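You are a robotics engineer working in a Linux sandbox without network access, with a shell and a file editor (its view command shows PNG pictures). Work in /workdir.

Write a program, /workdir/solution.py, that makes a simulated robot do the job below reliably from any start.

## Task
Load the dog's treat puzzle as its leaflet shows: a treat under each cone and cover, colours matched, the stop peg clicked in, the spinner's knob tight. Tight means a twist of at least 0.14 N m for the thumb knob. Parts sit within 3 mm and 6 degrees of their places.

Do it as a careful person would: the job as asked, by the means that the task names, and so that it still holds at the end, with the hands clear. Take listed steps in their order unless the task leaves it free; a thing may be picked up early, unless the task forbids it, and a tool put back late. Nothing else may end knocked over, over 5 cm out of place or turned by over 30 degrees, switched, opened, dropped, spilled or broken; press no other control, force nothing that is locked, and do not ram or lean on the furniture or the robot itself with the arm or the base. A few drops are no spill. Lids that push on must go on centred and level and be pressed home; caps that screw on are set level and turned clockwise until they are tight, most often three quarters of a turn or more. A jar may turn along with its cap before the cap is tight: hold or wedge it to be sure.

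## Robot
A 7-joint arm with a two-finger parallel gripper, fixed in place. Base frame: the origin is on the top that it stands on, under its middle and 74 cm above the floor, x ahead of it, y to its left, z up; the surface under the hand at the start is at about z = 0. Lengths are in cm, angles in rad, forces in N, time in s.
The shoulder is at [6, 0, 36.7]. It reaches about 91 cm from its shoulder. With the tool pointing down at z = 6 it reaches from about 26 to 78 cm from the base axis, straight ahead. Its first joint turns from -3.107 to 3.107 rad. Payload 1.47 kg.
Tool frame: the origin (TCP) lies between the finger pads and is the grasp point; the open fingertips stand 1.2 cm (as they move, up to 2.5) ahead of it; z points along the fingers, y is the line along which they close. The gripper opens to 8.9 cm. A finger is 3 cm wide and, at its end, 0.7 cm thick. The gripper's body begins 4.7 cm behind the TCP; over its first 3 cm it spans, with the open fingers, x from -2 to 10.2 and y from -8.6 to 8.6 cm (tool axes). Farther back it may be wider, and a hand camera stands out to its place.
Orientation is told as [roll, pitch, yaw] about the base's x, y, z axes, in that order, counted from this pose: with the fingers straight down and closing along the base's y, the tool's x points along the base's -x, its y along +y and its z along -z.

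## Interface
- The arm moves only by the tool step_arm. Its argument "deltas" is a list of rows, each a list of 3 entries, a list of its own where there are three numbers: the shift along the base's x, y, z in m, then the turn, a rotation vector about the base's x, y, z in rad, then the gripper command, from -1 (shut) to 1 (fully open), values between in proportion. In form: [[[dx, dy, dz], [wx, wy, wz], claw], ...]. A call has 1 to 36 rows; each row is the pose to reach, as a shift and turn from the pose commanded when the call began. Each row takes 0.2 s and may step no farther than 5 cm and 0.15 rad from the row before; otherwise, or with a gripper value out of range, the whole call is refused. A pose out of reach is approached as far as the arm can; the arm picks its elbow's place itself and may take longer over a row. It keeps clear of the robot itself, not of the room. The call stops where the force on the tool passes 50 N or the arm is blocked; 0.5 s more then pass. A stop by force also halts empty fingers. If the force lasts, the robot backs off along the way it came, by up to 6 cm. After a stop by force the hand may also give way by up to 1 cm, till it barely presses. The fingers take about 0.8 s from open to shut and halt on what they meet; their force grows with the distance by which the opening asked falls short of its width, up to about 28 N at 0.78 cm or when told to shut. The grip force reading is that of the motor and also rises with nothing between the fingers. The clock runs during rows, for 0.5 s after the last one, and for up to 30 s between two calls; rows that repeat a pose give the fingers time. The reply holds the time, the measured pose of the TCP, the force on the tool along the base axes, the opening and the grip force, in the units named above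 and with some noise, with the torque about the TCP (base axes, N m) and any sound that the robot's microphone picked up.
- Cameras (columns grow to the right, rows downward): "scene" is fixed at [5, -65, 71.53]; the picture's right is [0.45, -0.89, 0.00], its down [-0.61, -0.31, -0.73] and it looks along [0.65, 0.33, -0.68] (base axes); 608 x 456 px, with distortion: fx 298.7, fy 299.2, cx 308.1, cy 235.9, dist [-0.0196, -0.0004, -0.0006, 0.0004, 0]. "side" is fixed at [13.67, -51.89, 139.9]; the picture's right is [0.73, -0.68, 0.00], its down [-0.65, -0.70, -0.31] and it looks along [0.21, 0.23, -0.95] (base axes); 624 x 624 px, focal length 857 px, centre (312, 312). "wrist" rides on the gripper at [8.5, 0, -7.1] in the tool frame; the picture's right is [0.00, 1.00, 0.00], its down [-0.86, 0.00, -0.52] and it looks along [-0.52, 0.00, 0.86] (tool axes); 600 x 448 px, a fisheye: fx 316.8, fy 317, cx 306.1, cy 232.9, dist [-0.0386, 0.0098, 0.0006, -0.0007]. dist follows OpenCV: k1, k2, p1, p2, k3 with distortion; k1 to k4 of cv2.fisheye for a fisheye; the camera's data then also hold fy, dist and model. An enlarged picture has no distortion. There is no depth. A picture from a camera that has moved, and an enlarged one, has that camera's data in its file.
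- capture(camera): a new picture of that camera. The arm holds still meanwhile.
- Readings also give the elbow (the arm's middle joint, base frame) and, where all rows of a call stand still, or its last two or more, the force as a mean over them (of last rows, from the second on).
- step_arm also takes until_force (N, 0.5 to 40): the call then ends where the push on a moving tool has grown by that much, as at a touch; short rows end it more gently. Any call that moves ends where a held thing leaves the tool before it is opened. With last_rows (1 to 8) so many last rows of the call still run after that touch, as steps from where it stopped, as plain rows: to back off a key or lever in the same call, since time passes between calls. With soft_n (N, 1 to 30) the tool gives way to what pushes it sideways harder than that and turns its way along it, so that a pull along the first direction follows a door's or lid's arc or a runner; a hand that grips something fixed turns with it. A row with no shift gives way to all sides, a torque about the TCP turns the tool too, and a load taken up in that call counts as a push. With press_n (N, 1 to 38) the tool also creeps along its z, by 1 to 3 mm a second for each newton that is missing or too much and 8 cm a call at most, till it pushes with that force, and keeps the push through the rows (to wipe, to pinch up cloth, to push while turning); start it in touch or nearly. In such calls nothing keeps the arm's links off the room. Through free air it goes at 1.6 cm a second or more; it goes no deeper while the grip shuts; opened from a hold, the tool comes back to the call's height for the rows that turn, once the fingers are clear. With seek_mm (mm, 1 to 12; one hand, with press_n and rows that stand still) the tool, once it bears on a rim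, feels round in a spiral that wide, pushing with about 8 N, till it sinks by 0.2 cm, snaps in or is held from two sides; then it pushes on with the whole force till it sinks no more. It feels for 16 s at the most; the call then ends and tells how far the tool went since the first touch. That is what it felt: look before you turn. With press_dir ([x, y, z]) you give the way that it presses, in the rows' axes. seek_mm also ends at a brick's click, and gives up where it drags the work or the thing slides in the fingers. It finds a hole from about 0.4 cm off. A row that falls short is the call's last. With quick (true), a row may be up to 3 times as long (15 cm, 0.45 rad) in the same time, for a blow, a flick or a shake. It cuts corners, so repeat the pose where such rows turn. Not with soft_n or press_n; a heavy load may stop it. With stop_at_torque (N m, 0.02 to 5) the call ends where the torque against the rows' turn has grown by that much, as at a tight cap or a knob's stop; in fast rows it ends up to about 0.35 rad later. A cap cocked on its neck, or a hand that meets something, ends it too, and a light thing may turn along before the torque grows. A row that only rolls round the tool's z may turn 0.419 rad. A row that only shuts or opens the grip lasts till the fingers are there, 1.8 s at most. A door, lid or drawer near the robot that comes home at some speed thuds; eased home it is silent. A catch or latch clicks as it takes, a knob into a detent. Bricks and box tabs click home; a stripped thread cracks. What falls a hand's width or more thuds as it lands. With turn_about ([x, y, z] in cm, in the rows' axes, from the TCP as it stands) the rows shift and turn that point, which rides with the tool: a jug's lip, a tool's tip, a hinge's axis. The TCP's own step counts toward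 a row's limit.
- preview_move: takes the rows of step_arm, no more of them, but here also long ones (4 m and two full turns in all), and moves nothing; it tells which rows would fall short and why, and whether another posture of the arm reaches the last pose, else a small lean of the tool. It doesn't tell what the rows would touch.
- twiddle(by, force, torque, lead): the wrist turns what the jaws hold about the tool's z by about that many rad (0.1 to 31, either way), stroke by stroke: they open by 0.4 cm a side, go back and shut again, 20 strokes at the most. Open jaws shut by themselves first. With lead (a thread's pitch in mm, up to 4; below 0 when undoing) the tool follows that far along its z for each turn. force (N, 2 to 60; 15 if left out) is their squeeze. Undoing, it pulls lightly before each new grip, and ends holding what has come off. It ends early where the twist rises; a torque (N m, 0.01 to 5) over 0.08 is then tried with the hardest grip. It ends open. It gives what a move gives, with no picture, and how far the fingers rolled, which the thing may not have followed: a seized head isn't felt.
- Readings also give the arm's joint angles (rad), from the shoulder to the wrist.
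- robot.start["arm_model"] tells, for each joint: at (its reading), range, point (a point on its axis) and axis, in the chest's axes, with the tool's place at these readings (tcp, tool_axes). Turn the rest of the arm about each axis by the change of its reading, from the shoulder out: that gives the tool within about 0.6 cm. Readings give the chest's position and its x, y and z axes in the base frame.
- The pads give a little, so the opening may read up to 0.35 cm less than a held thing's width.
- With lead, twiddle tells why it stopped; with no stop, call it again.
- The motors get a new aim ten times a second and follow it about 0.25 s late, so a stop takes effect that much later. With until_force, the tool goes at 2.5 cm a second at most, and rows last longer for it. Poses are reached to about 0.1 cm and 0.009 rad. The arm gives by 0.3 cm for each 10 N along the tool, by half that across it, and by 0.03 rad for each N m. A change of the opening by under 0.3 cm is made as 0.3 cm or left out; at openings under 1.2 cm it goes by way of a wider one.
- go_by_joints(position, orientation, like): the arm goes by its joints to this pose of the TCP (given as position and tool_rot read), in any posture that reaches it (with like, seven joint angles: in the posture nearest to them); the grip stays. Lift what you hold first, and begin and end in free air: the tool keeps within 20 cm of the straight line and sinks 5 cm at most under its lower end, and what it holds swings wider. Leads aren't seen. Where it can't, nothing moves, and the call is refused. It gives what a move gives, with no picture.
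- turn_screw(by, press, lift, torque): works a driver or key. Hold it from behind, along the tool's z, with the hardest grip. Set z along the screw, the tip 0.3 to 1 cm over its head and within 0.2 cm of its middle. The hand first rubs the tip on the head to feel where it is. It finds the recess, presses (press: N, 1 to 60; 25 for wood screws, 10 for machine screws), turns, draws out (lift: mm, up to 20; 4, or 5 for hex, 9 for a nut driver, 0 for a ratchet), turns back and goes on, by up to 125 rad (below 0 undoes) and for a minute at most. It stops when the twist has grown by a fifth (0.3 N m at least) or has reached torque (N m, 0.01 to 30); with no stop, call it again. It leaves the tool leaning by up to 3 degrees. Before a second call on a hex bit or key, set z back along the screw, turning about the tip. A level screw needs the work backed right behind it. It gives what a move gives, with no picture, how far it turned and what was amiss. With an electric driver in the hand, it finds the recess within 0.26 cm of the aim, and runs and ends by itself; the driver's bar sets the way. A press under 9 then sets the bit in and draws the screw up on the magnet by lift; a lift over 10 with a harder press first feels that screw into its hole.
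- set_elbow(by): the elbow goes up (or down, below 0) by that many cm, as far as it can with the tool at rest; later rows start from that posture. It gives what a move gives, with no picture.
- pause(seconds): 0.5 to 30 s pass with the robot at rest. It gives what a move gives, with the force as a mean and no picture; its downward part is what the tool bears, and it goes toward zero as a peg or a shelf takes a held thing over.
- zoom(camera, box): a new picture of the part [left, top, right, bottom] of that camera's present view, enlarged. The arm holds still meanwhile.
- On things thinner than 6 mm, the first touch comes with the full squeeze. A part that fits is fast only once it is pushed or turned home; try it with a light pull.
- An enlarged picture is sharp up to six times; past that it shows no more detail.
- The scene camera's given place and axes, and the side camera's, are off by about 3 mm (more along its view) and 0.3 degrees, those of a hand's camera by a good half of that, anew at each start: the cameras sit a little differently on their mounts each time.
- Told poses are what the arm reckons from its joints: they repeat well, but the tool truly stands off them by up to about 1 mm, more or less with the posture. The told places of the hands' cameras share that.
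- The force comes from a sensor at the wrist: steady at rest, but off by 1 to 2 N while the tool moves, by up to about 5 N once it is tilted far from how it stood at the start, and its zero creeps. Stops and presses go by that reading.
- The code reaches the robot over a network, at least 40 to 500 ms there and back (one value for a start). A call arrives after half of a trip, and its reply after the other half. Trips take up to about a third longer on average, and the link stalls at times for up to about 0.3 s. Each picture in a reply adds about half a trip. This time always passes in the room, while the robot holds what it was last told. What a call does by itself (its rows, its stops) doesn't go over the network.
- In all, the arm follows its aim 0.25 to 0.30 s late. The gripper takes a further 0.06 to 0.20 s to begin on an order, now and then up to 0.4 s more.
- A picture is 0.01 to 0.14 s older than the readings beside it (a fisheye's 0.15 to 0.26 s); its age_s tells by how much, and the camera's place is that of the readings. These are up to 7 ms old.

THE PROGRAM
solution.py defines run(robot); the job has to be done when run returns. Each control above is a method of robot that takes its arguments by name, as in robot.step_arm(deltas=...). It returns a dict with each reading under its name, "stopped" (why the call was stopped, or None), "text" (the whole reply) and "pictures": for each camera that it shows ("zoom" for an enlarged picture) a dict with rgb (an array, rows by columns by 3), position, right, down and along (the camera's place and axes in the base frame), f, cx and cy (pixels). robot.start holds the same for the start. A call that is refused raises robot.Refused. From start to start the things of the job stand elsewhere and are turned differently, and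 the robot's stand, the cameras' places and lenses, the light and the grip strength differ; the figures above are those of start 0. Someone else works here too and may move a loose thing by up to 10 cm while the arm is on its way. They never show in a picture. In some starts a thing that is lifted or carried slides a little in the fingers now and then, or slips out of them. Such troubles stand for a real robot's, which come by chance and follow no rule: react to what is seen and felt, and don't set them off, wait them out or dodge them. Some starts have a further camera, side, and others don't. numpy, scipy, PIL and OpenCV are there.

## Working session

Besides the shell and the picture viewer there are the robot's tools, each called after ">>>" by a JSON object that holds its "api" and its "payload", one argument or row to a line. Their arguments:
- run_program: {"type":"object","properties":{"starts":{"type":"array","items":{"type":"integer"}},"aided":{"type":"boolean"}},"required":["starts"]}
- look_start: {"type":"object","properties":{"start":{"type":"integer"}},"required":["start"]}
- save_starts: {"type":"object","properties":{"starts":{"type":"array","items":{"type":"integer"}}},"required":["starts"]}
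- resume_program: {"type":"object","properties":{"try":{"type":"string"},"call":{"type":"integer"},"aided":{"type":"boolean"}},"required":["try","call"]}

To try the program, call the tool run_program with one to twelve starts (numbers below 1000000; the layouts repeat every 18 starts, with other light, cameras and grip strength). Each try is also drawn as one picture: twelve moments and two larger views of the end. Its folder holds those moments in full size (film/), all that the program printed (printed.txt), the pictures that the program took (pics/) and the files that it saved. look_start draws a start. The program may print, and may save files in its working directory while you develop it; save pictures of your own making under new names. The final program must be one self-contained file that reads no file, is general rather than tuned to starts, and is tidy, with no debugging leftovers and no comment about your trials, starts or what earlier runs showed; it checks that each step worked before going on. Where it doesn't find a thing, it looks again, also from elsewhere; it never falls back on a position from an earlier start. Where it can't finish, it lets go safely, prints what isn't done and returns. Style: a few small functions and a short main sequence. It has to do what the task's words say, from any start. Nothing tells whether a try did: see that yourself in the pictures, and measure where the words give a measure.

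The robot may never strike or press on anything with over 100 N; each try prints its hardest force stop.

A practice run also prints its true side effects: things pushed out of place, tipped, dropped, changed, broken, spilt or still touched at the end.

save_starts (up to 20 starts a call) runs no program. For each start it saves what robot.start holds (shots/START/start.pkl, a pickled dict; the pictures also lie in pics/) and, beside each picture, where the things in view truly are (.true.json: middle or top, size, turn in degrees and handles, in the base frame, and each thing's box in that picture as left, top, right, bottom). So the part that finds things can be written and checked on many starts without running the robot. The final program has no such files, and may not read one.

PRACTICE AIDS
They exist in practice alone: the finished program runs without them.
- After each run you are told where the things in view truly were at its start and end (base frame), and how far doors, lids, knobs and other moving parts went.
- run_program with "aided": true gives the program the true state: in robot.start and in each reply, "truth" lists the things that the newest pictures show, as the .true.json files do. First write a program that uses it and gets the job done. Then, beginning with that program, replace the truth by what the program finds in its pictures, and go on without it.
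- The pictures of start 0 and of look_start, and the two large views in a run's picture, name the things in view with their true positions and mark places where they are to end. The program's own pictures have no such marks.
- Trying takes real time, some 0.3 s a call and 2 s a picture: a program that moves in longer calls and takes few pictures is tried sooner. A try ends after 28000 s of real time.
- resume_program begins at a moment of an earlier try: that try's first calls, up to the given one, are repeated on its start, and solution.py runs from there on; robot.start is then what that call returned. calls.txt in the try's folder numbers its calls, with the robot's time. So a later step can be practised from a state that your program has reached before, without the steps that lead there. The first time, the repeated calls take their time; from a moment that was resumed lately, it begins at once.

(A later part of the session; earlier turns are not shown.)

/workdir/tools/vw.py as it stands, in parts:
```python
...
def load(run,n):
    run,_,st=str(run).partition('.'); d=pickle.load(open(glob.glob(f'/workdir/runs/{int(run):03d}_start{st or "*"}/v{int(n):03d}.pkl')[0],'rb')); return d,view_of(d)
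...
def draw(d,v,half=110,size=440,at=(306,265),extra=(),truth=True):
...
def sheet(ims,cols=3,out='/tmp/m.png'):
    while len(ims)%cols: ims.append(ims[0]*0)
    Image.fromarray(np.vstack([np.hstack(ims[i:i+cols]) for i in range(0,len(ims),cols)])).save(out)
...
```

```bash
cd /workdir; grep -H "BAD" runs/034*/log.txt | cut -c6-200; echo; for s in 0; do awk '/INJECT.*blue/{f=1} f' runs/034_start$s/log.txt | grep -v "check_board: True\|ODD\|touch F\|regroup" | cut -c1-250 | head -24; done; echo; awk '/INJECT.*red/{f=1} f' runs/034_start1/log.txt | grep -v "check_board: True\|ODD\|touch F\|regroup" | cut -c1-250 | head -8
```

```text
034_start0/log.txt:[32] confirm: seen [-0.37  0.08] RESULT treat [-0.48 -0.02 -0.  ] yaw -0 tilt 0 t=73.6 BAD
034_start0/log.txt:[60] confirm: seen [-0.27  0.05] RESULT treat [-0.35  0.05 -0.  ] yaw -0 tilt 0 t=142.4 BAD
034_start1/log.txt:[56] confirm: seen [-0.35 -0.16] RESULT treat [-0.46 -0.13  0.  ] yaw -0 tilt 0 t=126.6 BAD
034_start1/log.txt:[529] confirm: seen [-0.03 -0.02] RESULT red cone [0.46 0.21 0.28] yaw -0 tilt 26 t=1120.0 BAD
034_start3/log.txt:[35] confirm: seen [ 0.31 -0.01] RESULT treat [ 0.28  0.13 -0.  ] yaw -0 tilt 0 t=73.8 BAD
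034_start3/log.txt:[91] confirm: seen [ 0.34 -0.1 ] RESULT treat [ 0.41 -0.   -0.  ] yaw 0 tilt 0 t=192.7 BAD
034_start5/log.txt:[152] confirm: seen [-0.25 -0.37] RESULT treat [-0.4  -0.38  0.  ] yaw -0 tilt 0 t=366.8 BAD

[373] INJECT goal blue cone at [-2.72  7.21  4.53]
[377] lower TROUBLE the blue cone slipped out of the fingers 
[377] !!! Trying again: the blue cone slipped out of the fingers.
[379] measure: blue cone MISSING (n84 s0.60 e0.126) err [-0.31  0.37 -0.28] TILT 22
[381] measure: blue cone MISSING (n114 s0.83 e0.079) err [-0.28  0.35 -0.28] TILT 22
[384] measure: blue cone MISSING (n103 s0.75 e0.090) err [-0.25  0.43 -0.28] TILT 22
[393] inspect: blue cone at [ 51.84 -10.3 ] (n35 s0.16 e0.259)(n45 s0.15 e0.258)(n64 s0.48 e0.165) known  truth [([51.9, -10.5, 5.6], 22), ([44.7, -10.8, 5.3], 0)]
[402] inspect: blue cone at [ 48.53 -16.61] (n32 s0.20 e0.242)(n72 s0.37 e0.199)(n34 s0.16 e0.254) known [ 51.9  -10.99   5.32] q2.0 tilt 0 err [ 0.   -0.49 -0.28] TILT 22 truth [([51.9, -10.5, 5.6], 22), ([44.7, -10.8, 5.3], 0)]
[405] measure: blue cone MISSING (n64 s0.53 e0.152) err [ 0.   -0.49 -0.28] TILT 22
[405] grip: blue cone False gap 4.32 f 0.1 r47 psi -0.0 lean -0 t=920.6
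[413] inspect: blue cone at [ 51.9  -10.99] (n43 s0.16 e0.254)(n69 s0.50 e0.159)(n43 s0.15 e0.258) known  truth [([51.9, -10.5, 5.6], 22), ([44.7, -10.8, 5.3], 0)]
[422] inspect: blue cone at [ 48.53 -16.61] (n54 s0.33 e0.208)(n35 s0.16 e0.254)(n72 s0.38 e0.197) known  truth [([51.9, -10.5, 5.6], 22), ([44.7, -10.8, 5.3], 0)]
[430] inspect: blue cone at [30.37  2.  ] (n2 s0.01 e0.298)(n27 s0.25 e0.230)(n61 s0.98 e0.031) known  truth [([37.1, 11.0, 2.6], 0)]
[439] inspect: blue cone at [ 66.69 -35.22] (n0 s0.00 e0.300)(n0 s0.00 e0.300)(n0 s0.00 e0.300) known  truth []
[448] inspect: blue cone at [ 32.78 -31.97] (n0 s0.00 e0.300)(n0 s0.00 e0.300)(n0 s0.00 e0.300) known  truth []
[457] inspect: blue cone at [41.86 16.  ] (n0 s0.00 e0.300)(n0 s0.00 e0.300)(n0 s0.00 e0.300) known  truth [([37.1, 11.0, 2.6], 0)]
[466] inspect: blue cone at [ 80.97 -24.08] (n0 s0.00 e0.300)(n0 s0.00 e0.300)(n0 s0.00 e0.300) known  truth []
[475] inspect: blue cone at [ 18.89 -12.  ] (n9 s0.02 e0.294)(n32 s0.07 e0.282)(n39 s0.09 e0.276) known  truth []
[484] inspect: blue cone at [ 52.41 -46.36] (n0 s0.00 e0.300)(n0 s0.00 e0.300)(n0 s0.00 e0.300) known  truth []
[492] inspect: blue cone at [19.2  13.45] (n24 s0.07 e0.282)(n38 s0.09 e0.278)(n25 s0.07 e0.282) known  truth []
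[501] inspect: blue cone at [ 77.86 -46.67] (n0 s0.00 e0.300)(n0 s0.00 e0.300)(n0 s0.00 e0.300) known  truth []
[501] !!! Trying again: no blue cone was found.
[503] measure: blue cone MISSING (n89 s0.60 e0.131) err [-0.28  0.37 -0.28] TILT 22
[505] measure: blue cone MISSING (n120 s0.82 e0.088) err [-0.23  0.33 -0.28] TILT 22

[491] INJECT goal red cone at [-11.89   6.53   4.56]
[493]   > stopped in row 1: the held thing left the tool F [0.7, -0.1, 0.9] M [0.0, 0.11, 0.01] gap 1.85
[493] !!! Trying again: the red cone slipped out of the fingers.
[495] measure: red cone MISSING (n107 s0.83 e0.072) err [-0.24  0.31 -0.28] TILT 14
[497] measure: red cone MISSING (n104 s0.79 e0.080) err [-0.25  0.29 -0.28] TILT 14
[500] measure: red cone MISSING (n110 s0.79 e0.074) err [-0.15  0.34 -0.28] TILT 14
[508] inspect: red cone at [ 29.38 -31.67] (n12 s0.04 e0.287)(n59 s0.35 e0.206)(n47 s0.27 e0.224) known  truth [([29.8, -32.2, 5.6], 14), ([28.6, -40.8, 5.3], 0), ([23.7, -35.8, 5.3], 0)]
[517] inspect: red cone at [ 21.57 -42.5 ] (n65 s0.44 e0.185)(n51 s0.37 e0.200)(n71 s0.35 e0.207) known [ 29.91 -32.33   5.32] q2.0 tilt 0 err [ 0.11 -0.13 -0.28] TILT 14 truth [([29.8, -32.2, 5.6], 14), ([28.6, -40.8, 5.3], 0), ([23.7, -35.8, 5.3], 
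```

```bash
cd /workdir; for s in 5 0 4; do echo == $s; awk '/INJECT.*peg/{f=1} /confirm: .*peg/{f=0} f' runs/034_start$s/log.txt | grep -v "check_board: True\|ODD\|touch F\|regroup\|push:\|!!!" | sed -E 's/ truth .*//; s/inspect: stop peg at \[[^]]*\] (\([^)]*\))*/inspect/' | cut -c1-170 | head -24; done
```

```text
== 5
[252] INJECT way stop peg at [ 7.4  -4.49  4.61]
[256] measure: stop peg MISSING (n14 s0.25 e0.219) err [ 0.47  3.08 -1.18]
[260] measure: stop peg MISSING (n16 s0.31 e0.209) err [ 0.5   3.24 -1.18]
[264] measure: stop peg MISSING (n14 s0.26 e0.213) err [ 0.47  3.15 -1.18]
[273] inspect known [35.98 13.8   4.32] q2.0 tilt 0 err [-0.02  0.1   0.02]
[276] measure: stop peg  (n79 s1.00 e0.030) err [0.05 0.09 0.02]
[279] grip: stop peg True gap 2.68 f 24.4 r33 psi 0.1 lean -0 t=689.9
[284] lower: 1.11 (tool z 5.8)
[285]   > the tool went since the first touch: [0.31, -0.41, -0.27] | stopped in row 8: it sank and bears again, or is held from two sides F [1.1, -4.7, 3.9] M [-0.08, -0
[303] measure: stop peg MISSING (n32 s0.57 e0.139) err [-0.94  1.75 -0.98] TILT 90
[307] measure: stop peg MISSING (n29 s0.52 e0.161) err [-0.94  1.91 -0.98] TILT 90
[311] measure: stop peg MISSING (n26 s0.46 e0.147) err [-0.94  1.76 -0.98] TILT 90
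[320] inspect known [37.45 15.14  4.06] q2.0 tilt 90 err [ 0.05  0.14 -0.04] TILT 90
[320] grip TROUBLE there is no way to grip the stop peg 
[322] measure: stop peg MISSING (n28 s0.50 e0.159) err [-0.91  1.78 -0.98] TILT 90
[325] measure: stop peg MISSING (n31 s0.55 e0.134) err [-0.89  1.66 -0.98] TILT 90
[328] measure: stop peg MISSING (n25 s0.45 e0.165) err [-0.98  1.8  -0.98] TILT 90
[338] inspect known [37.45 15.12  4.06] q2.0 tilt 90 err [ 0.05  0.12 -0.04] TILT 90
[338] grip TROUBLE there is no way to grip the stop peg 
[340] measure: stop peg MISSING (n32 s0.57 e0.140) err [-0.93  1.78 -0.98] TILT 90
[343] measure: stop peg MISSING (n28 s0.50 e0.152) err [-0.87  1.67 -0.98] TILT 90
[346] measure: stop peg MISSING (n27 s0.48 e0.153) err [-0.94  1.8  -0.98] TILT 90
[354] inspect known [37.45 15.14  4.06] q2.0 tilt 90 err [ 0.05  0.14 -0.04] TILT 90
[354] grip TROUBLE there is no way to grip the stop peg 
== 0
[218] INJECT goal stop peg at [ 5.44 -5.95  4.35]
[222] measure: stop peg MISSING (n42 s0.57 e0.132) err [ 0.51 -0.23 -0.68] TILT 34
[224] measure: stop peg MISSING (n33 s0.67 e0.094) err [ 0.52 -0.25 -0.68] TILT 34
[227] measure: stop peg MISSING (n39 s0.74 e0.090) err [ 0.51 -0.22 -0.68] TILT 34
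[237] inspect known [ 47.22 -24.52   3.69] q2.0 tilt 28 err [-0.08 -0.02 -0.11] TILT 34
[237] grip TROUBLE there is no way to grip the stop peg 
[239] measure: stop peg MISSING (n36 s0.69 e0.095) err [ 0.42 -0.16 -0.68] TILT 34
[243] measure: stop peg MISSING (n38 s0.73 e0.088) err [ 0.43 -0.2  -0.68] TILT 34
[247] measure: stop peg MISSING (n36 s0.68 e0.093) err [ 0.47 -0.22 -0.68] TILT 34
[256] inspect known [ 47.24 -24.52   3.68] q2.0 tilt 29 err [-0.06 -0.02 -0.12] TILT 34
[256] grip TROUBLE there is no way to grip the stop peg 
[258] measure: stop peg MISSING (n38 s0.73 e0.085) err [ 0.48 -0.14 -0.68] TILT 34
[261] measure: stop peg MISSING (n39 s0.75 e0.082) err [ 0.53 -0.27 -0.68] TILT 34
[264] measure: stop peg MISSING (n37 s0.70 e0.087) err [ 0.47 -0.21 -0.68] TILT 34
[272] inspect known [ 47.21 -24.52   3.67] q2.0 tilt 30 err [-0.09 -0.02 -0.13] TILT 34
[272] grip TROUBLE there is no way to grip the stop peg 
[274] measure: stop peg MISSING (n37 s0.70 e0.092) err [ 0.49 -0.12 -0.68] TILT 34
[277] measure: stop peg MISSING (n36 s0.69 e0.093) err [ 0.49 -0.26 -0.68] TILT 34
[280] measure: stop peg MISSING (n40 s0.75 e0.086) err [ 0.48 -0.23 -0.68] TILT 34
[290] inspect known [ 47.24 -24.53   3.69] q2.0 tilt 28 err [-0.06 -0.03 -0.11] TILT 34
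[293] measure: stop peg  (n76 s0.99 e0.027) err [-0.09 -0.02 -0.11] TILT 34
[296] grip: stop peg True gap 2.72 f 24.9 r49 psi 0.0 lean -3 t=697.5
[300] lower: 0.08 (tool z 3.5)
[302] put_aside: ASIDE [-0.71 32.52  8.6  -0.57  0.52  0.  ]
== 4
[250] INJECT goal stop peg at [ 4.79 -6.32  4.63]
[254] measure: stop peg  (n50 s0.89 e0.051) err [ 0.13 -0.23 -0.68] TILT 37
[257] measure: stop peg  (n63 s0.80 e0.077) err [ 0.05  0.13 -0.68] TILT 37
[260] grip: stop peg True gap 2.79 f 24.4 r53 psi -0.5 lean -0 t=524.3
[265] lower: 0.46 (tool z 5.8)
[266]   > the tool went since the first touch: [-0.4, 0.05, -0.08] | stopped in row 8: it sank and bears again, or is held from two sides F [-0.1, 0.2, 0.9] M [-0.08, 0.0
[278] measure: stop peg MISSING (n31 s0.55 e0.133) err [-0.2  -0.03 -0.78] TILT 78
[281] measure: stop peg MISSING (n40 s0.71 e0.094) err [-0.01 -0.21 -0.78] TILT 78
[284] measure: stop peg MISSING (n33 s0.59 e0.137) err [-0.17 -0.26 -0.78] TILT 78
[293] inspect known [ 54.71 -20.23   3.67] q2.0 tilt 72 err [ 0.11  0.07 -0.23] TILT 78
[293] grip TROUBLE there is no way to grip the stop peg 
[295] measure: stop peg MISSING (n37 s0.66 e0.111) err [-0.22 -0.13 -0.78] TILT 78
[298] measure: stop peg MISSING (n33 s0.59 e0.104) err [-0.03 -0.21 -0.78] TILT 78
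[301] measure: stop peg MISSING (n33 s0.59 e0.132) err [-0.19 -0.26 -0.78] TILT 78
[309] inspect known [ 54.69 -20.24   3.68] q2.0 tilt 75 err [ 0.09  0.06 -0.22] TILT 78
[309] grip TROUBLE there is no way to grip the stop peg 
[311] measure: stop peg MISSING (n40 s0.71 e0.110) err [-0.21 -0.15 -0.78] TILT 78
[314] measure: stop peg MISSING (n32 s0.57 e0.110) err [-0.11 -0.34 -0.78] TILT 78
[317] measure: stop peg MISSING (n38 s0.68 e0.109) err [-0.17 -0.24 -0.78] TILT 78
[326] inspect known [ 54.69 -20.21   3.68] q2.0 tilt 72 err [ 0.09  0.09 -0.22] TILT 78
[329] measure: stop peg  (n79 s0.95 e0.041) err [ 0.03  0.02 -0.22] TILT 78
[332] grip: stop peg True gap 2.68 f 20.8 r53 psi 1.0 lean -5 t=688.1
[336] lower: -0.22 (tool z 5.3)
[338] put_aside: ASIDE [-0.39 58.27 10.04  1.23 -1.18  0.01]
```

```bash
cd /workdir; awk '/^\[28[3-9]\]|^\[29[0-9]\]|^\[30[01]\]/' runs/034_start5/log.txt | cut -c1-150; ls runs/034_start5/v2[89]* runs/034_start5/v3[01]* | xargs -n1 basename | tr '\n' ' '; head -30 tools/vw.py; python3 tools/vw.py 34 34.5/303:45 34.5/319:45 34.0/236:45 34.4/292:45 34.0/381:45 34.1/529:45
```

```text
[284]   > stopped in row 8: touch F [-0.3, -0.8, 0.8] M [0.02, -0.11, -0.01] gap 2.68
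[284] lower: 1.11 (tool z 5.8)
[285]   > the tool went since the first touch: [0.31, -0.41, -0.27] | stopped in row 8: it sank and bears again, or is held from two sides F [1.1, -4.
[286] push: 6 at [36.82 16.36  6.57] F [0.3, -2.7, 5.1]
[287] push: 9 at [36.82 16.37  6.53] F [-1.5, -1.2, 7.8]
[288] push: 12 at [36.83 16.38  6.48] F [-3.2, -2.6, 14.3]
[289] push: 15 at [36.82 16.37  6.47] F [-1.5, -2.2, 13.3]
[290] push: 18 at [36.82 16.38  6.4 ] F [-4.5, -1.9, 20.9]
[291] push: 21 at [36.81 16.37  6.4 ] F [-2.6, -1.0, 17.7]
[292] push: 24 at [36.82 16.32  6.35] F [-2.9, -3.4, 26.1]
[293] push: 27 at [36.81 16.32  6.34] F [-2.3, -1.0, 24.9]
[294] push: 30 at [36.79 16.3   6.19] F [-3.4, -1.6, 28.5]
[295] push: 33 at [36.83 16.32  6.01] F [-1.7, -1.8, 29.8]
[296] push: 36 at [36.79 16.31  5.75] F [-1.2, -1.2, 30.5]
[297] push: 22 at [36.79 16.31  5.74] F [1.9, 0.4, 19.7]
[298] push: 12 at [36.79 16.31  5.75] F [3.1, 3.7, 8.1]
[299] push: 1 at [36.78 16.31  5.9 ] F [4.6, 1.5, 3.9]
[301] !!! Trying again: the stop peg has not clicked in.
v282.pkl v303.pkl v307.pkl v311.pkl v315.pkl v318.pkl """vw.py run call[:half]...: crop round the grip, with the true outlines"""
import sys,pickle,glob; sys.path[:0]=['/workdir','/workdir/tools']
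from main import *; from PIL import Image
NAME={'treat':'liver treat','cover':'sliding cover','peg':'stop peg','cone':'wooden cone','spinner':'bone spinner','knob':'thumb knob'}
def load(run,n):
    run,_,st=str(run).partition('.'); d=pickle.load(open(glob.glob(f'/workdir/runs/{int(run):03d}_start{st or "*"}/v{int(n):03d}.pkl')[0],'rb')); return d,view_of(d)
def view_of(d):
    v=View(d['picture']); v.pose=v.told@d['mount']; v.hidden|=v.paint(hand_bodies(d['tool'],d['gap']),.1); return v
def tpose(t): return frame(*t['centre'][:2],t['foot_top_z'][0],np.radians(t['yaw']))
def draw(d,v,half=110,size=440,at=(306,265),extra=(),truth=True):
    k=size/2/half; x0,y0=at[0]-half,at[1]-half
    M=np.array([[k,0,-k*x0+(k-1)/2],[0,k,-k*y0+(k-1)/2]]); im=cv2.warpAffine((255*(v.picture['rgb']/255)**.75).astype(np.uint8),M,(size,size),flags=cv2.INTER_CUBIC)
    def dots(px,c):
        for p in px@M[:,:2].T+M[:,2]:
            if abs(p).max()<5000: cv2.circle(im,tuple(np.rint(p).astype(int)),0 if len(px)>300 else 1,c,-1)
    for c in cv2.findContours(v.hidden.astype(np.uint8),cv2.RETR_LIST,cv2.CHAIN_APPROX_NONE)[0]: dots(c[::3,0].astype(float),(0,200,255))
    items=list(extra)
    for t in (d['truth'] or []) if truth else []:
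        for kd in KINDS:
            if NAME[kd.name.split()[-1]]==t['name']: items.append((kd.solids,tpose(t),(0,255,0))); break
    for solids,pose,c in items:
        if (pose[:3,3]-v.pose[:3,3])@v.pose[:3,2]>2: dots(v.project(apply(pose,outline(v,[s.points for s in solids],pose,.25)[0])),c)
    return im
def sheet(ims,cols=3,out='/tmp/m.png'):
    while len(ims)%cols: ims.append(ims[0]*0)
    Image.fromarray(np.vstack([np.hstack(ims[i:i+cols]) for i in range(0,len(ims),cols)])).save(out)
if __name__=='__main__':
    ims=[]
    for a in sys.argv[2:]:
        n,_,h=a.partition(':'); d,v=load(*n.split('/')) if '/' in n else load(sys.argv[1],n); im=draw(d,v,int(h or 110),400,(306,265) if int(h or 110)<200 else (300,224)); cv2.putText(im,n,(5,20),0,.6,(255,255,0),2); ims.append(im)Traceback (most recent call last):
  File "/workdir/tools/vw.py", line 30, in <module>
    n,_,h=a.partition(':'); d,v=load(*n.split('/')) if '/' in n else load(sys.argv[1],n); im=draw(d,v,int(h or 110),400,(306,265) if int(h or 110)<200 else (300,224)); cv2.putText(im,n,(5,20),0,.6,(255,255,0),2); ims.append(im)
                                ~~~~^^^^^^^^^^^^^^^
  File "/workdir/tools/vw.py", line 6, in load
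    run,_,st=str(run).partition('.'); d=pickle.load(open(glob.glob(f'/workdir/runs/{int(run):03d}_start{st or "*"}/v{int(n):03d}.pkl')[0],'rb')); return d,view_of(d)
                                                         ~~~~~~~~~~~~~~~~~~~~~~~~~~~~~~~~~~~~~~~~~~~~~~~~~~~~~~~~~~~~~~~~~~~~~~~~~~~~~^^^
IndexError: list index out of range
```

```bash
cd /workdir; python3 - <<'E'
import sys; sys.path[:0]=['/workdir','/workdir/tools']
from vw import *
def near(run,n):
    r,s=run.split('.'); ns=[int(f[-7:-4]) for f in glob.glob(f'/workdir/runs/0{r}_start{s}/v???.pkl')]; return max(k for k in ns if k<=n)
ims=[]
for run,n,h in (('34.5',282,70),('34.5',307,60),('34.5',320,60),('34.0',237,60),('34.4',293,60),('34.1',529,70)):
    n=near(run,n); d,v=load(run,n); im=draw(d,v,h,380,(306,250 if n==282 else 233),truth=False); cv2.putText(im,f'{run}/{n}',(5,20),0,.6,(255,255,0),2); ims.append(im)
sheet(ims)
E
grep "^\[28[12]\]" runs/034_start5/log.txt
```

```text
[282] check_board: True (n278 s0.95 e0.049) err [-0.01  0.05] -0.1
```

```bash
cd /workdir; wc -l src/*.py
```

```text
  225 src/1_shapes.py
  422 src/2_vision.py
  173 src/3_motion.py
  228 src/4_plan.py
  496 src/5_job.py
   95 src/dbg.py
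   24 src/x_drop.py
   39 src/x_job.py
   18 src/x_reach.py
   11 src/x_res.py
   12 src/x_t.py
 1743 total
```

View /tmp/m.png

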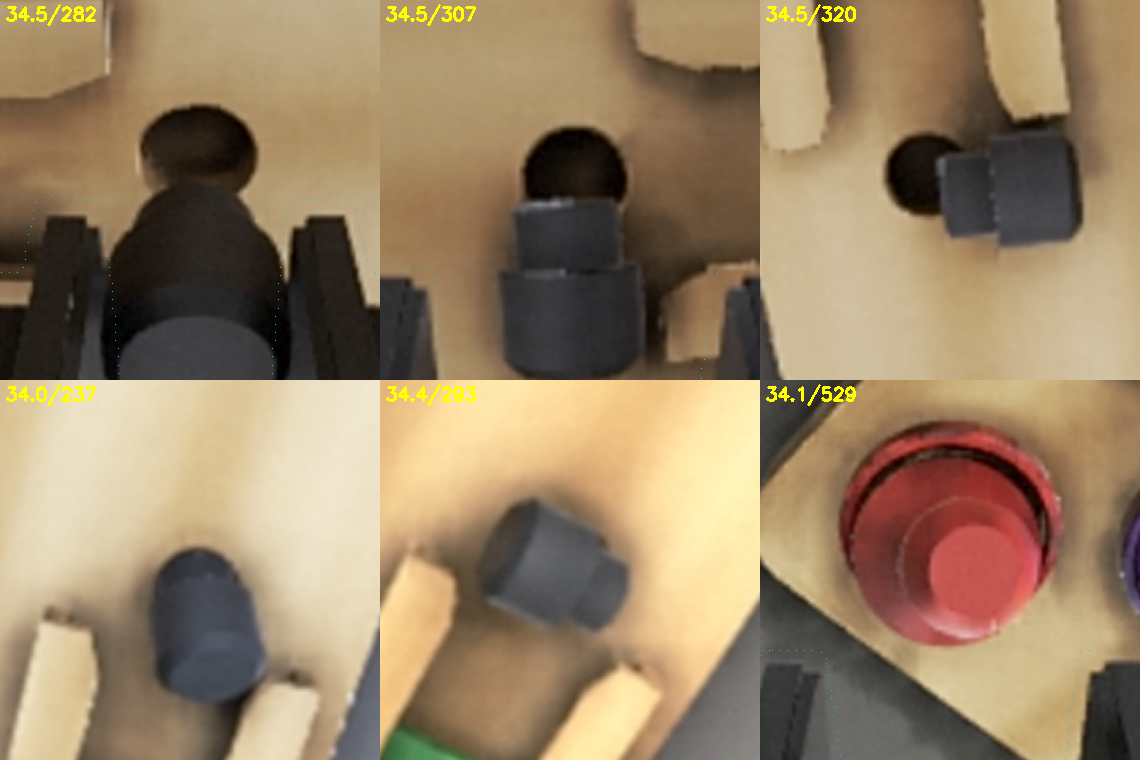

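```bash
cd /workdir; cat src/1_shapes.py
```

```text
"""Load the dog's treat puzzle in the leaflet's order: treats, covers, stop peg, cones, spinner, knob.

Lengths are in cm and angles in rad. A pose is a 4 x 4 matrix; a part's origin is the middle of its foot.
Things are found by fitting their outlines to the edges in the hand camera's pictures.
"""
from contextlib import suppress
from copy import copy
from dataclasses import dataclass, field
from itertools import product

import cv2
import numpy as np
from scipy.ndimage import gaussian_filter1d
from scipy.optimize import least_squares
from scipy.spatial.transform import Rotation


class Trouble(Exception):
    """A step did not work."""


# ---------------------------------------------------------------- poses

def frame(x=0.0, y=0.0, z=0.0, yaw=0.0, pitch=0.0, roll=0.0):
    pose = np.eye(4)
    pose[:3, :3] = Rotation.from_euler("xyz", [roll, pitch, yaw]).as_matrix()
    pose[:3, 3] = x, y, z
    return pose


def twist(delta):
    """The pose given by a shift and a rotation vector."""
    pose = np.eye(4)
    pose[:3, :3] = cv2.Rodrigues(np.array(delta[3:], float))[0]
    pose[:3, 3] = delta[:3]
    return pose


def apply(pose, points):
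    return np.asarray(points) @ np.swapaxes(pose[..., :3, :3], -1, -2) + pose[..., None, :3, 3]


def shifted(pose, shift):
    return twist([*shift, 0, 0, 0]) @ pose


def raised(pose, height):
    return shifted(pose, (0, 0, height))


def apart(a, b):
    """The level distance between two poses."""
    return np.linalg.norm(a[:2, 3] - b[:2, 3])


def yaw_of(pose):
    return np.arctan2(pose[1, 0], pose[0, 0])


def tilt_of(pose):
    return np.arccos(np.clip(pose[2, 2], -1, 1))


def wrap(angle, period=2 * np.pi):
    return (angle + period / 2) % period - period / 2


def unit(vectors):
    return vectors / np.linalg.norm(vectors, axis=-1, keepdims=True)


inv = np.linalg.inv


# ---------------------------------------------------------------- shapes

class Solid:
    """A convex body: a rectangle of half sizes `core` at `at`, padded by a radius at each (radius, height)."""

    def __init__(self, profile, at=(0, 0), core=(0, 0)):
        self.at, self.core = np.array(at, float), np.array(core, float)
        self.radius = max(radius for radius, _ in profile)
        self.low, self.high = profile[0][1], profile[-1][1]
        angles = (np.arange(32) + 0.5) * np.pi / 16
        rim = np.column_stack([np.cos(angles), np.sin(angles)])
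        self.points = np.unique(np.vstack([
            np.column_stack([self.at + np.sign(rim) * self.core + radius * rim, np.full(len(rim), height)])
            for radius, height in profile]), axis=0)

    def distance(self, points):
        outside = abs(points[..., :2] - self.at) - self.core
        level = np.linalg.norm(np.maximum(outside, 0), axis=-1) + np.minimum(outside.max(-1), 0) - self.radius
        upright = np.maximum(self.low - points[..., 2], points[..., 2] - self.high)
        return np.hypot(np.maximum(level, 0), np.maximum(upright, 0)) + np.minimum(np.maximum(level, upright), 0)


def block(half, low, high, at=(0, 0), corner=0.0):
    return Solid([(corner, low), (corner, high)], at, np.subtract(half, corner))


@dataclass(eq=False)
class Kind:
    name: str
    colour: str
    solids: list
    width: float  # between the pads
    grip_height: float  # of the fingertips over the part's foot
    twists: tuple = (0.0,)  # the hand's headings on the part that give a sound grip
    symmetry: int = 24  # the number of turns that leave the part the same
    squeeze: float = 1.0  # how far under its width the fingers are told to close
    tilts: tuple = (0.0, np.pi / 2, np.pi)  # at which it can come to rest
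    count: int = 1
    points: np.ndarray = field(init=False)

    def __post_init__(self):
        self.points = np.vstack([solid.points for solid in self.solids])
        self.height = self.points[:, 2].max()
        self.model = {self.colour: self.solids}
        self.turns = np.array([frame(yaw=2 * np.pi * k / self.symmetry) for k in range(self.symmetry)])


SURE = 2.0  # the quality of a close sighting


@dataclass(eq=False)
class Thing:
    kind: Kind
    pose: np.ndarray
    quality: float = 0.0  # of the sighting that placed it

    def bodies(self):
        return [apply(self.pose, solid.points) for solid in self.kind.solids]

    def middle(self):
        return apply(self.pose, [0, 0, self.kind.height / 2])[0]


def cover(colour):
    solids = [block((2.72, 2.52), 0.3, 0.6, corner=0.45), block((1.08, 1.08), 0.6, 3.35, corner=0.15)]
    return Kind(f"{colour} cover", colour, solids, 2.2, 1.9, (0.0, np.pi / 2), 2, tilts=(0.0, 2.1, np.pi))


def cone(colour):
    solids = [Solid([(2.3, 0), (2.3, 1.05), (1.1, 2.2)]), Solid([(1.1, 2.2), (1.1, 3.6)]),
              Solid([(1.1, 3.6), (1.42, 4.0), (1.42, 4.55), (0.9, 5.2)])]
    return Kind(f"{colour} cone", colour, solids, 2.8, 3.2, tilts=(0.0, 1.82))


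TREAT = Kind("treat", "brown", [Solid([(1.24, 0), (1.24, 1.4), (1.05, 1.6)])], 2.5, 0.65,
             squeeze=0.3, tilts=(0.0, np.pi / 2), count=5)
COVERS = [cover("yellow"), cover("green")]
PEG = Kind("stop peg", "black", [Solid([(1.0, 0), (1.0, 1.2)]), Solid([(1.35, 1.2), (1.35, 2.9), (1.05, 3.2)])],
           2.7, 1.7)
CONES = [cone("purple"), cone("blue"), cone("red")]
BONE = Kind("spinner", "white",
            [block((4.6, 0.92), 0, 1.6), Solid([(1.52, 0), (1.52, 1.6)])]
            + [Solid([(1.15, 0), (1.15, 1.45), (1.0, 1.6)], (x, y)) for x in (-4.6, 4.6) for y in (-0.95, 0.95)],
            3.0, 0.6, (0.0, 0.17, -0.17, 0.32, -0.32), 2, tilts=(0.0,))
KNOB = Kind("thumb knob", "orange", [Solid([(1.1, 0), (1.1, 1.2)]), Solid([(1.58, 1.2), (1.58, 2.6), (1.4, 2.8)])],
            3.2, 1.4)
KINDS = [TREAT, *COVERS, PEG, *CONES, BONE, KNOB]

# The board, in its own frame: x runs along the covers' channel towards its mouth, the rings lie at +y.
BOARD_TOP, WELL_FLOOR, PEG_FLOOR = 2.72, 0.9, 1.52
CHANNEL_Y = -6.2
RINGS = {"purple": (-7.0, 1.2), "blue": (-2.5, 6.8), "red": (-11.5, 6.8)}
SLOTS = {"yellow": (-11.5, CHANNEL_Y), "green": (-3.5, CHANNEL_Y)}
WELLS = [*SLOTS.values(), *RINGS.values()]
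MOUTH = (7.3, CHANNEL_Y)
PEG_HOLE = (5.2, CHANNEL_Y)
POST, POST_SHOULDER, POST_TOP = (8.5, 4.5), 4.4, 5.6
SLAB = block((16.05, 11.05), 0.1, BOARD_TOP, corner=2.2)
RAILS = [block((9.4, 0.85), BOARD_TOP, 4.1, (-5.6, CHANNEL_Y + side)) for side in (-2.75, 2.75)]
RAILS.append(block((0.4, 3.6), BOARD_TOP, 4.1, (-14.7, CHANNEL_Y)))
RING_SOLIDS = {colour: [Solid([(2.75, BOARD_TOP), (2.75, 3.45), (2.65, 3.56)], at)] for colour, at in RINGS.items()}
PATCHES = {colour: [block((2.7, 0.6), 4.11, 4.11, (x, -9.05))] for colour, (x, _) in SLOTS.items()}
BOARD_MODEL = {"wood": [SLAB], **RING_SOLIDS, **PATCHES}
BOARD_SOLIDS = [SLAB, *RAILS, *sum(RING_SOLIDS.values(), []), Solid([(0.7, BOARD_TOP), (0.7, POST_TOP)], POST)]

# The leaflet leans back on its easel, from its foot at -y to its head.
LEAFLET_HALF, LEAFLET_FOOT, LEAFLET_HEAD = 21.0, np.array([-9.65, 0.0]), np.array([5.3, 26.5])
LEAFLET_FACE = np.array([[x, *edge] for x in (-LEAFLET_HALF, LEAFLET_HALF) for edge in (LEAFLET_FOOT, LEAFLET_HEAD)])
EASEL = np.vstack([LEAFLET_FACE, [[-LEAFLET_HALF, 9.65, 0], [LEAFLET_HALF, 9.65, 0]]])
EASEL_SLOPE = frame(0, *LEAFLET_FOOT, roll=-np.arctan2(*(LEAFLET_HEAD - LEAFLET_FOOT)))
EASEL_SOLID = block((LEAFLET_HALF + 0.1, 9), -10, 30.6, (0, 9))  # in the sloping frame
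WALL = block((30, 10), 0, 100, (0, 21))
BACKYARD = [block((45, 20), 0, 27, (0, 31)), block((60, 10), 0, 100, (0, 42))]  # where both may be, in the board's frame

# The robot.
SHOULDER = np.array([6.0, 0.0, 36.7])
STAND = [block((13.8, 17.2), 7.0, 10.0, (0.2, 4.0)), Solid([(12.0, 0), (12.0, 7.0)]),
         Solid([(6.5, 10), (6.5, 42)], SHOULDER[:2])]
LINKS = [frame(*SHOULDER), frame(), frame(0, 0, 29.3), frame(5.25), frame(-7.75, 0, 34.25), frame(), frame(-7.6, 0, 9.7)]
TOOL_LINK = frame(0, 0, 15, np.pi)
JOINT_AXES = np.eye(3)[[2, 1, 2, 1, 2, 1, 2]]
JOINT_ENDS = np.array([[-3.05, -2.0, -3.05, 0.6, -3.05, -1.65, -3.05], [3.05, 2.05, 3.05, 3.27, 3.05, 3.1, 3.05]])
FULL_GAP = 8.9


def tip_reach(gap):
    """How far the fingertips stand ahead of the TCP."""
    return np.interp(gap, [0, 1.8, 2.7, 3.6, 4.5, 6.7, 8.9], [2.4, 2.5, 2.49, 2.44, 2.33, 1.91, 1.22])


def finger_boxes(gap):
    """The fingers and their links as boxes (x, y and z range) in the tool frame."""
    tip, inner = tip_reach(gap), gap / 2
    boxes = [((-1.5, 1.5), (inner, inner + 0.7), (tip - 1.6, tip)),
             ((-1.5, 1.5), (inner, inner + 1.1), (tip - 3.6, tip - 1.6)),
             ((-1.5, 1.5), (inner + 0.3, inner + 2.4), (tip - 5.6, tip - 3.2)),
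             ((-1.3, 1.3), (inner + 0.6, 5.8 + gap / 3), (tip - 9.0, tip - 5.0))]
    return boxes + [(x, (-y[1], -y[0]), z) for x, y, z in boxes]


PALM_BOXES = [((-2.7, 2.7), (-5.3, 5.3), (-9.0, -4.7)), ((-3.7, 3.7), (-5.3, 5.3), (-19.0, -9.0)),
              ((-5.7, -3.0), (-2.5, 2.5), (-13.0, -8.3))]
CAMERA_BOX = ((6.8, 10.8), (-1.6, 1.6), (-10.5, -6.0))
CAMERA = twist([8.5, 0, -7.1, 0, 0, 0]) @ frame(pitch=-0.5435) @ frame(yaw=np.pi / 2)


def box_points(box, spacing):
    """Points on a box's faces."""
    axes = [np.linspace(low, high, int(np.ceil((high - low) / spacing)) + 1) for low, high in box]
    points = np.stack(np.meshgrid(*axes), -1).reshape(-1, 3)
    return points[((points == points.min(0)) | (points == points.max(0))).any(1)]
```

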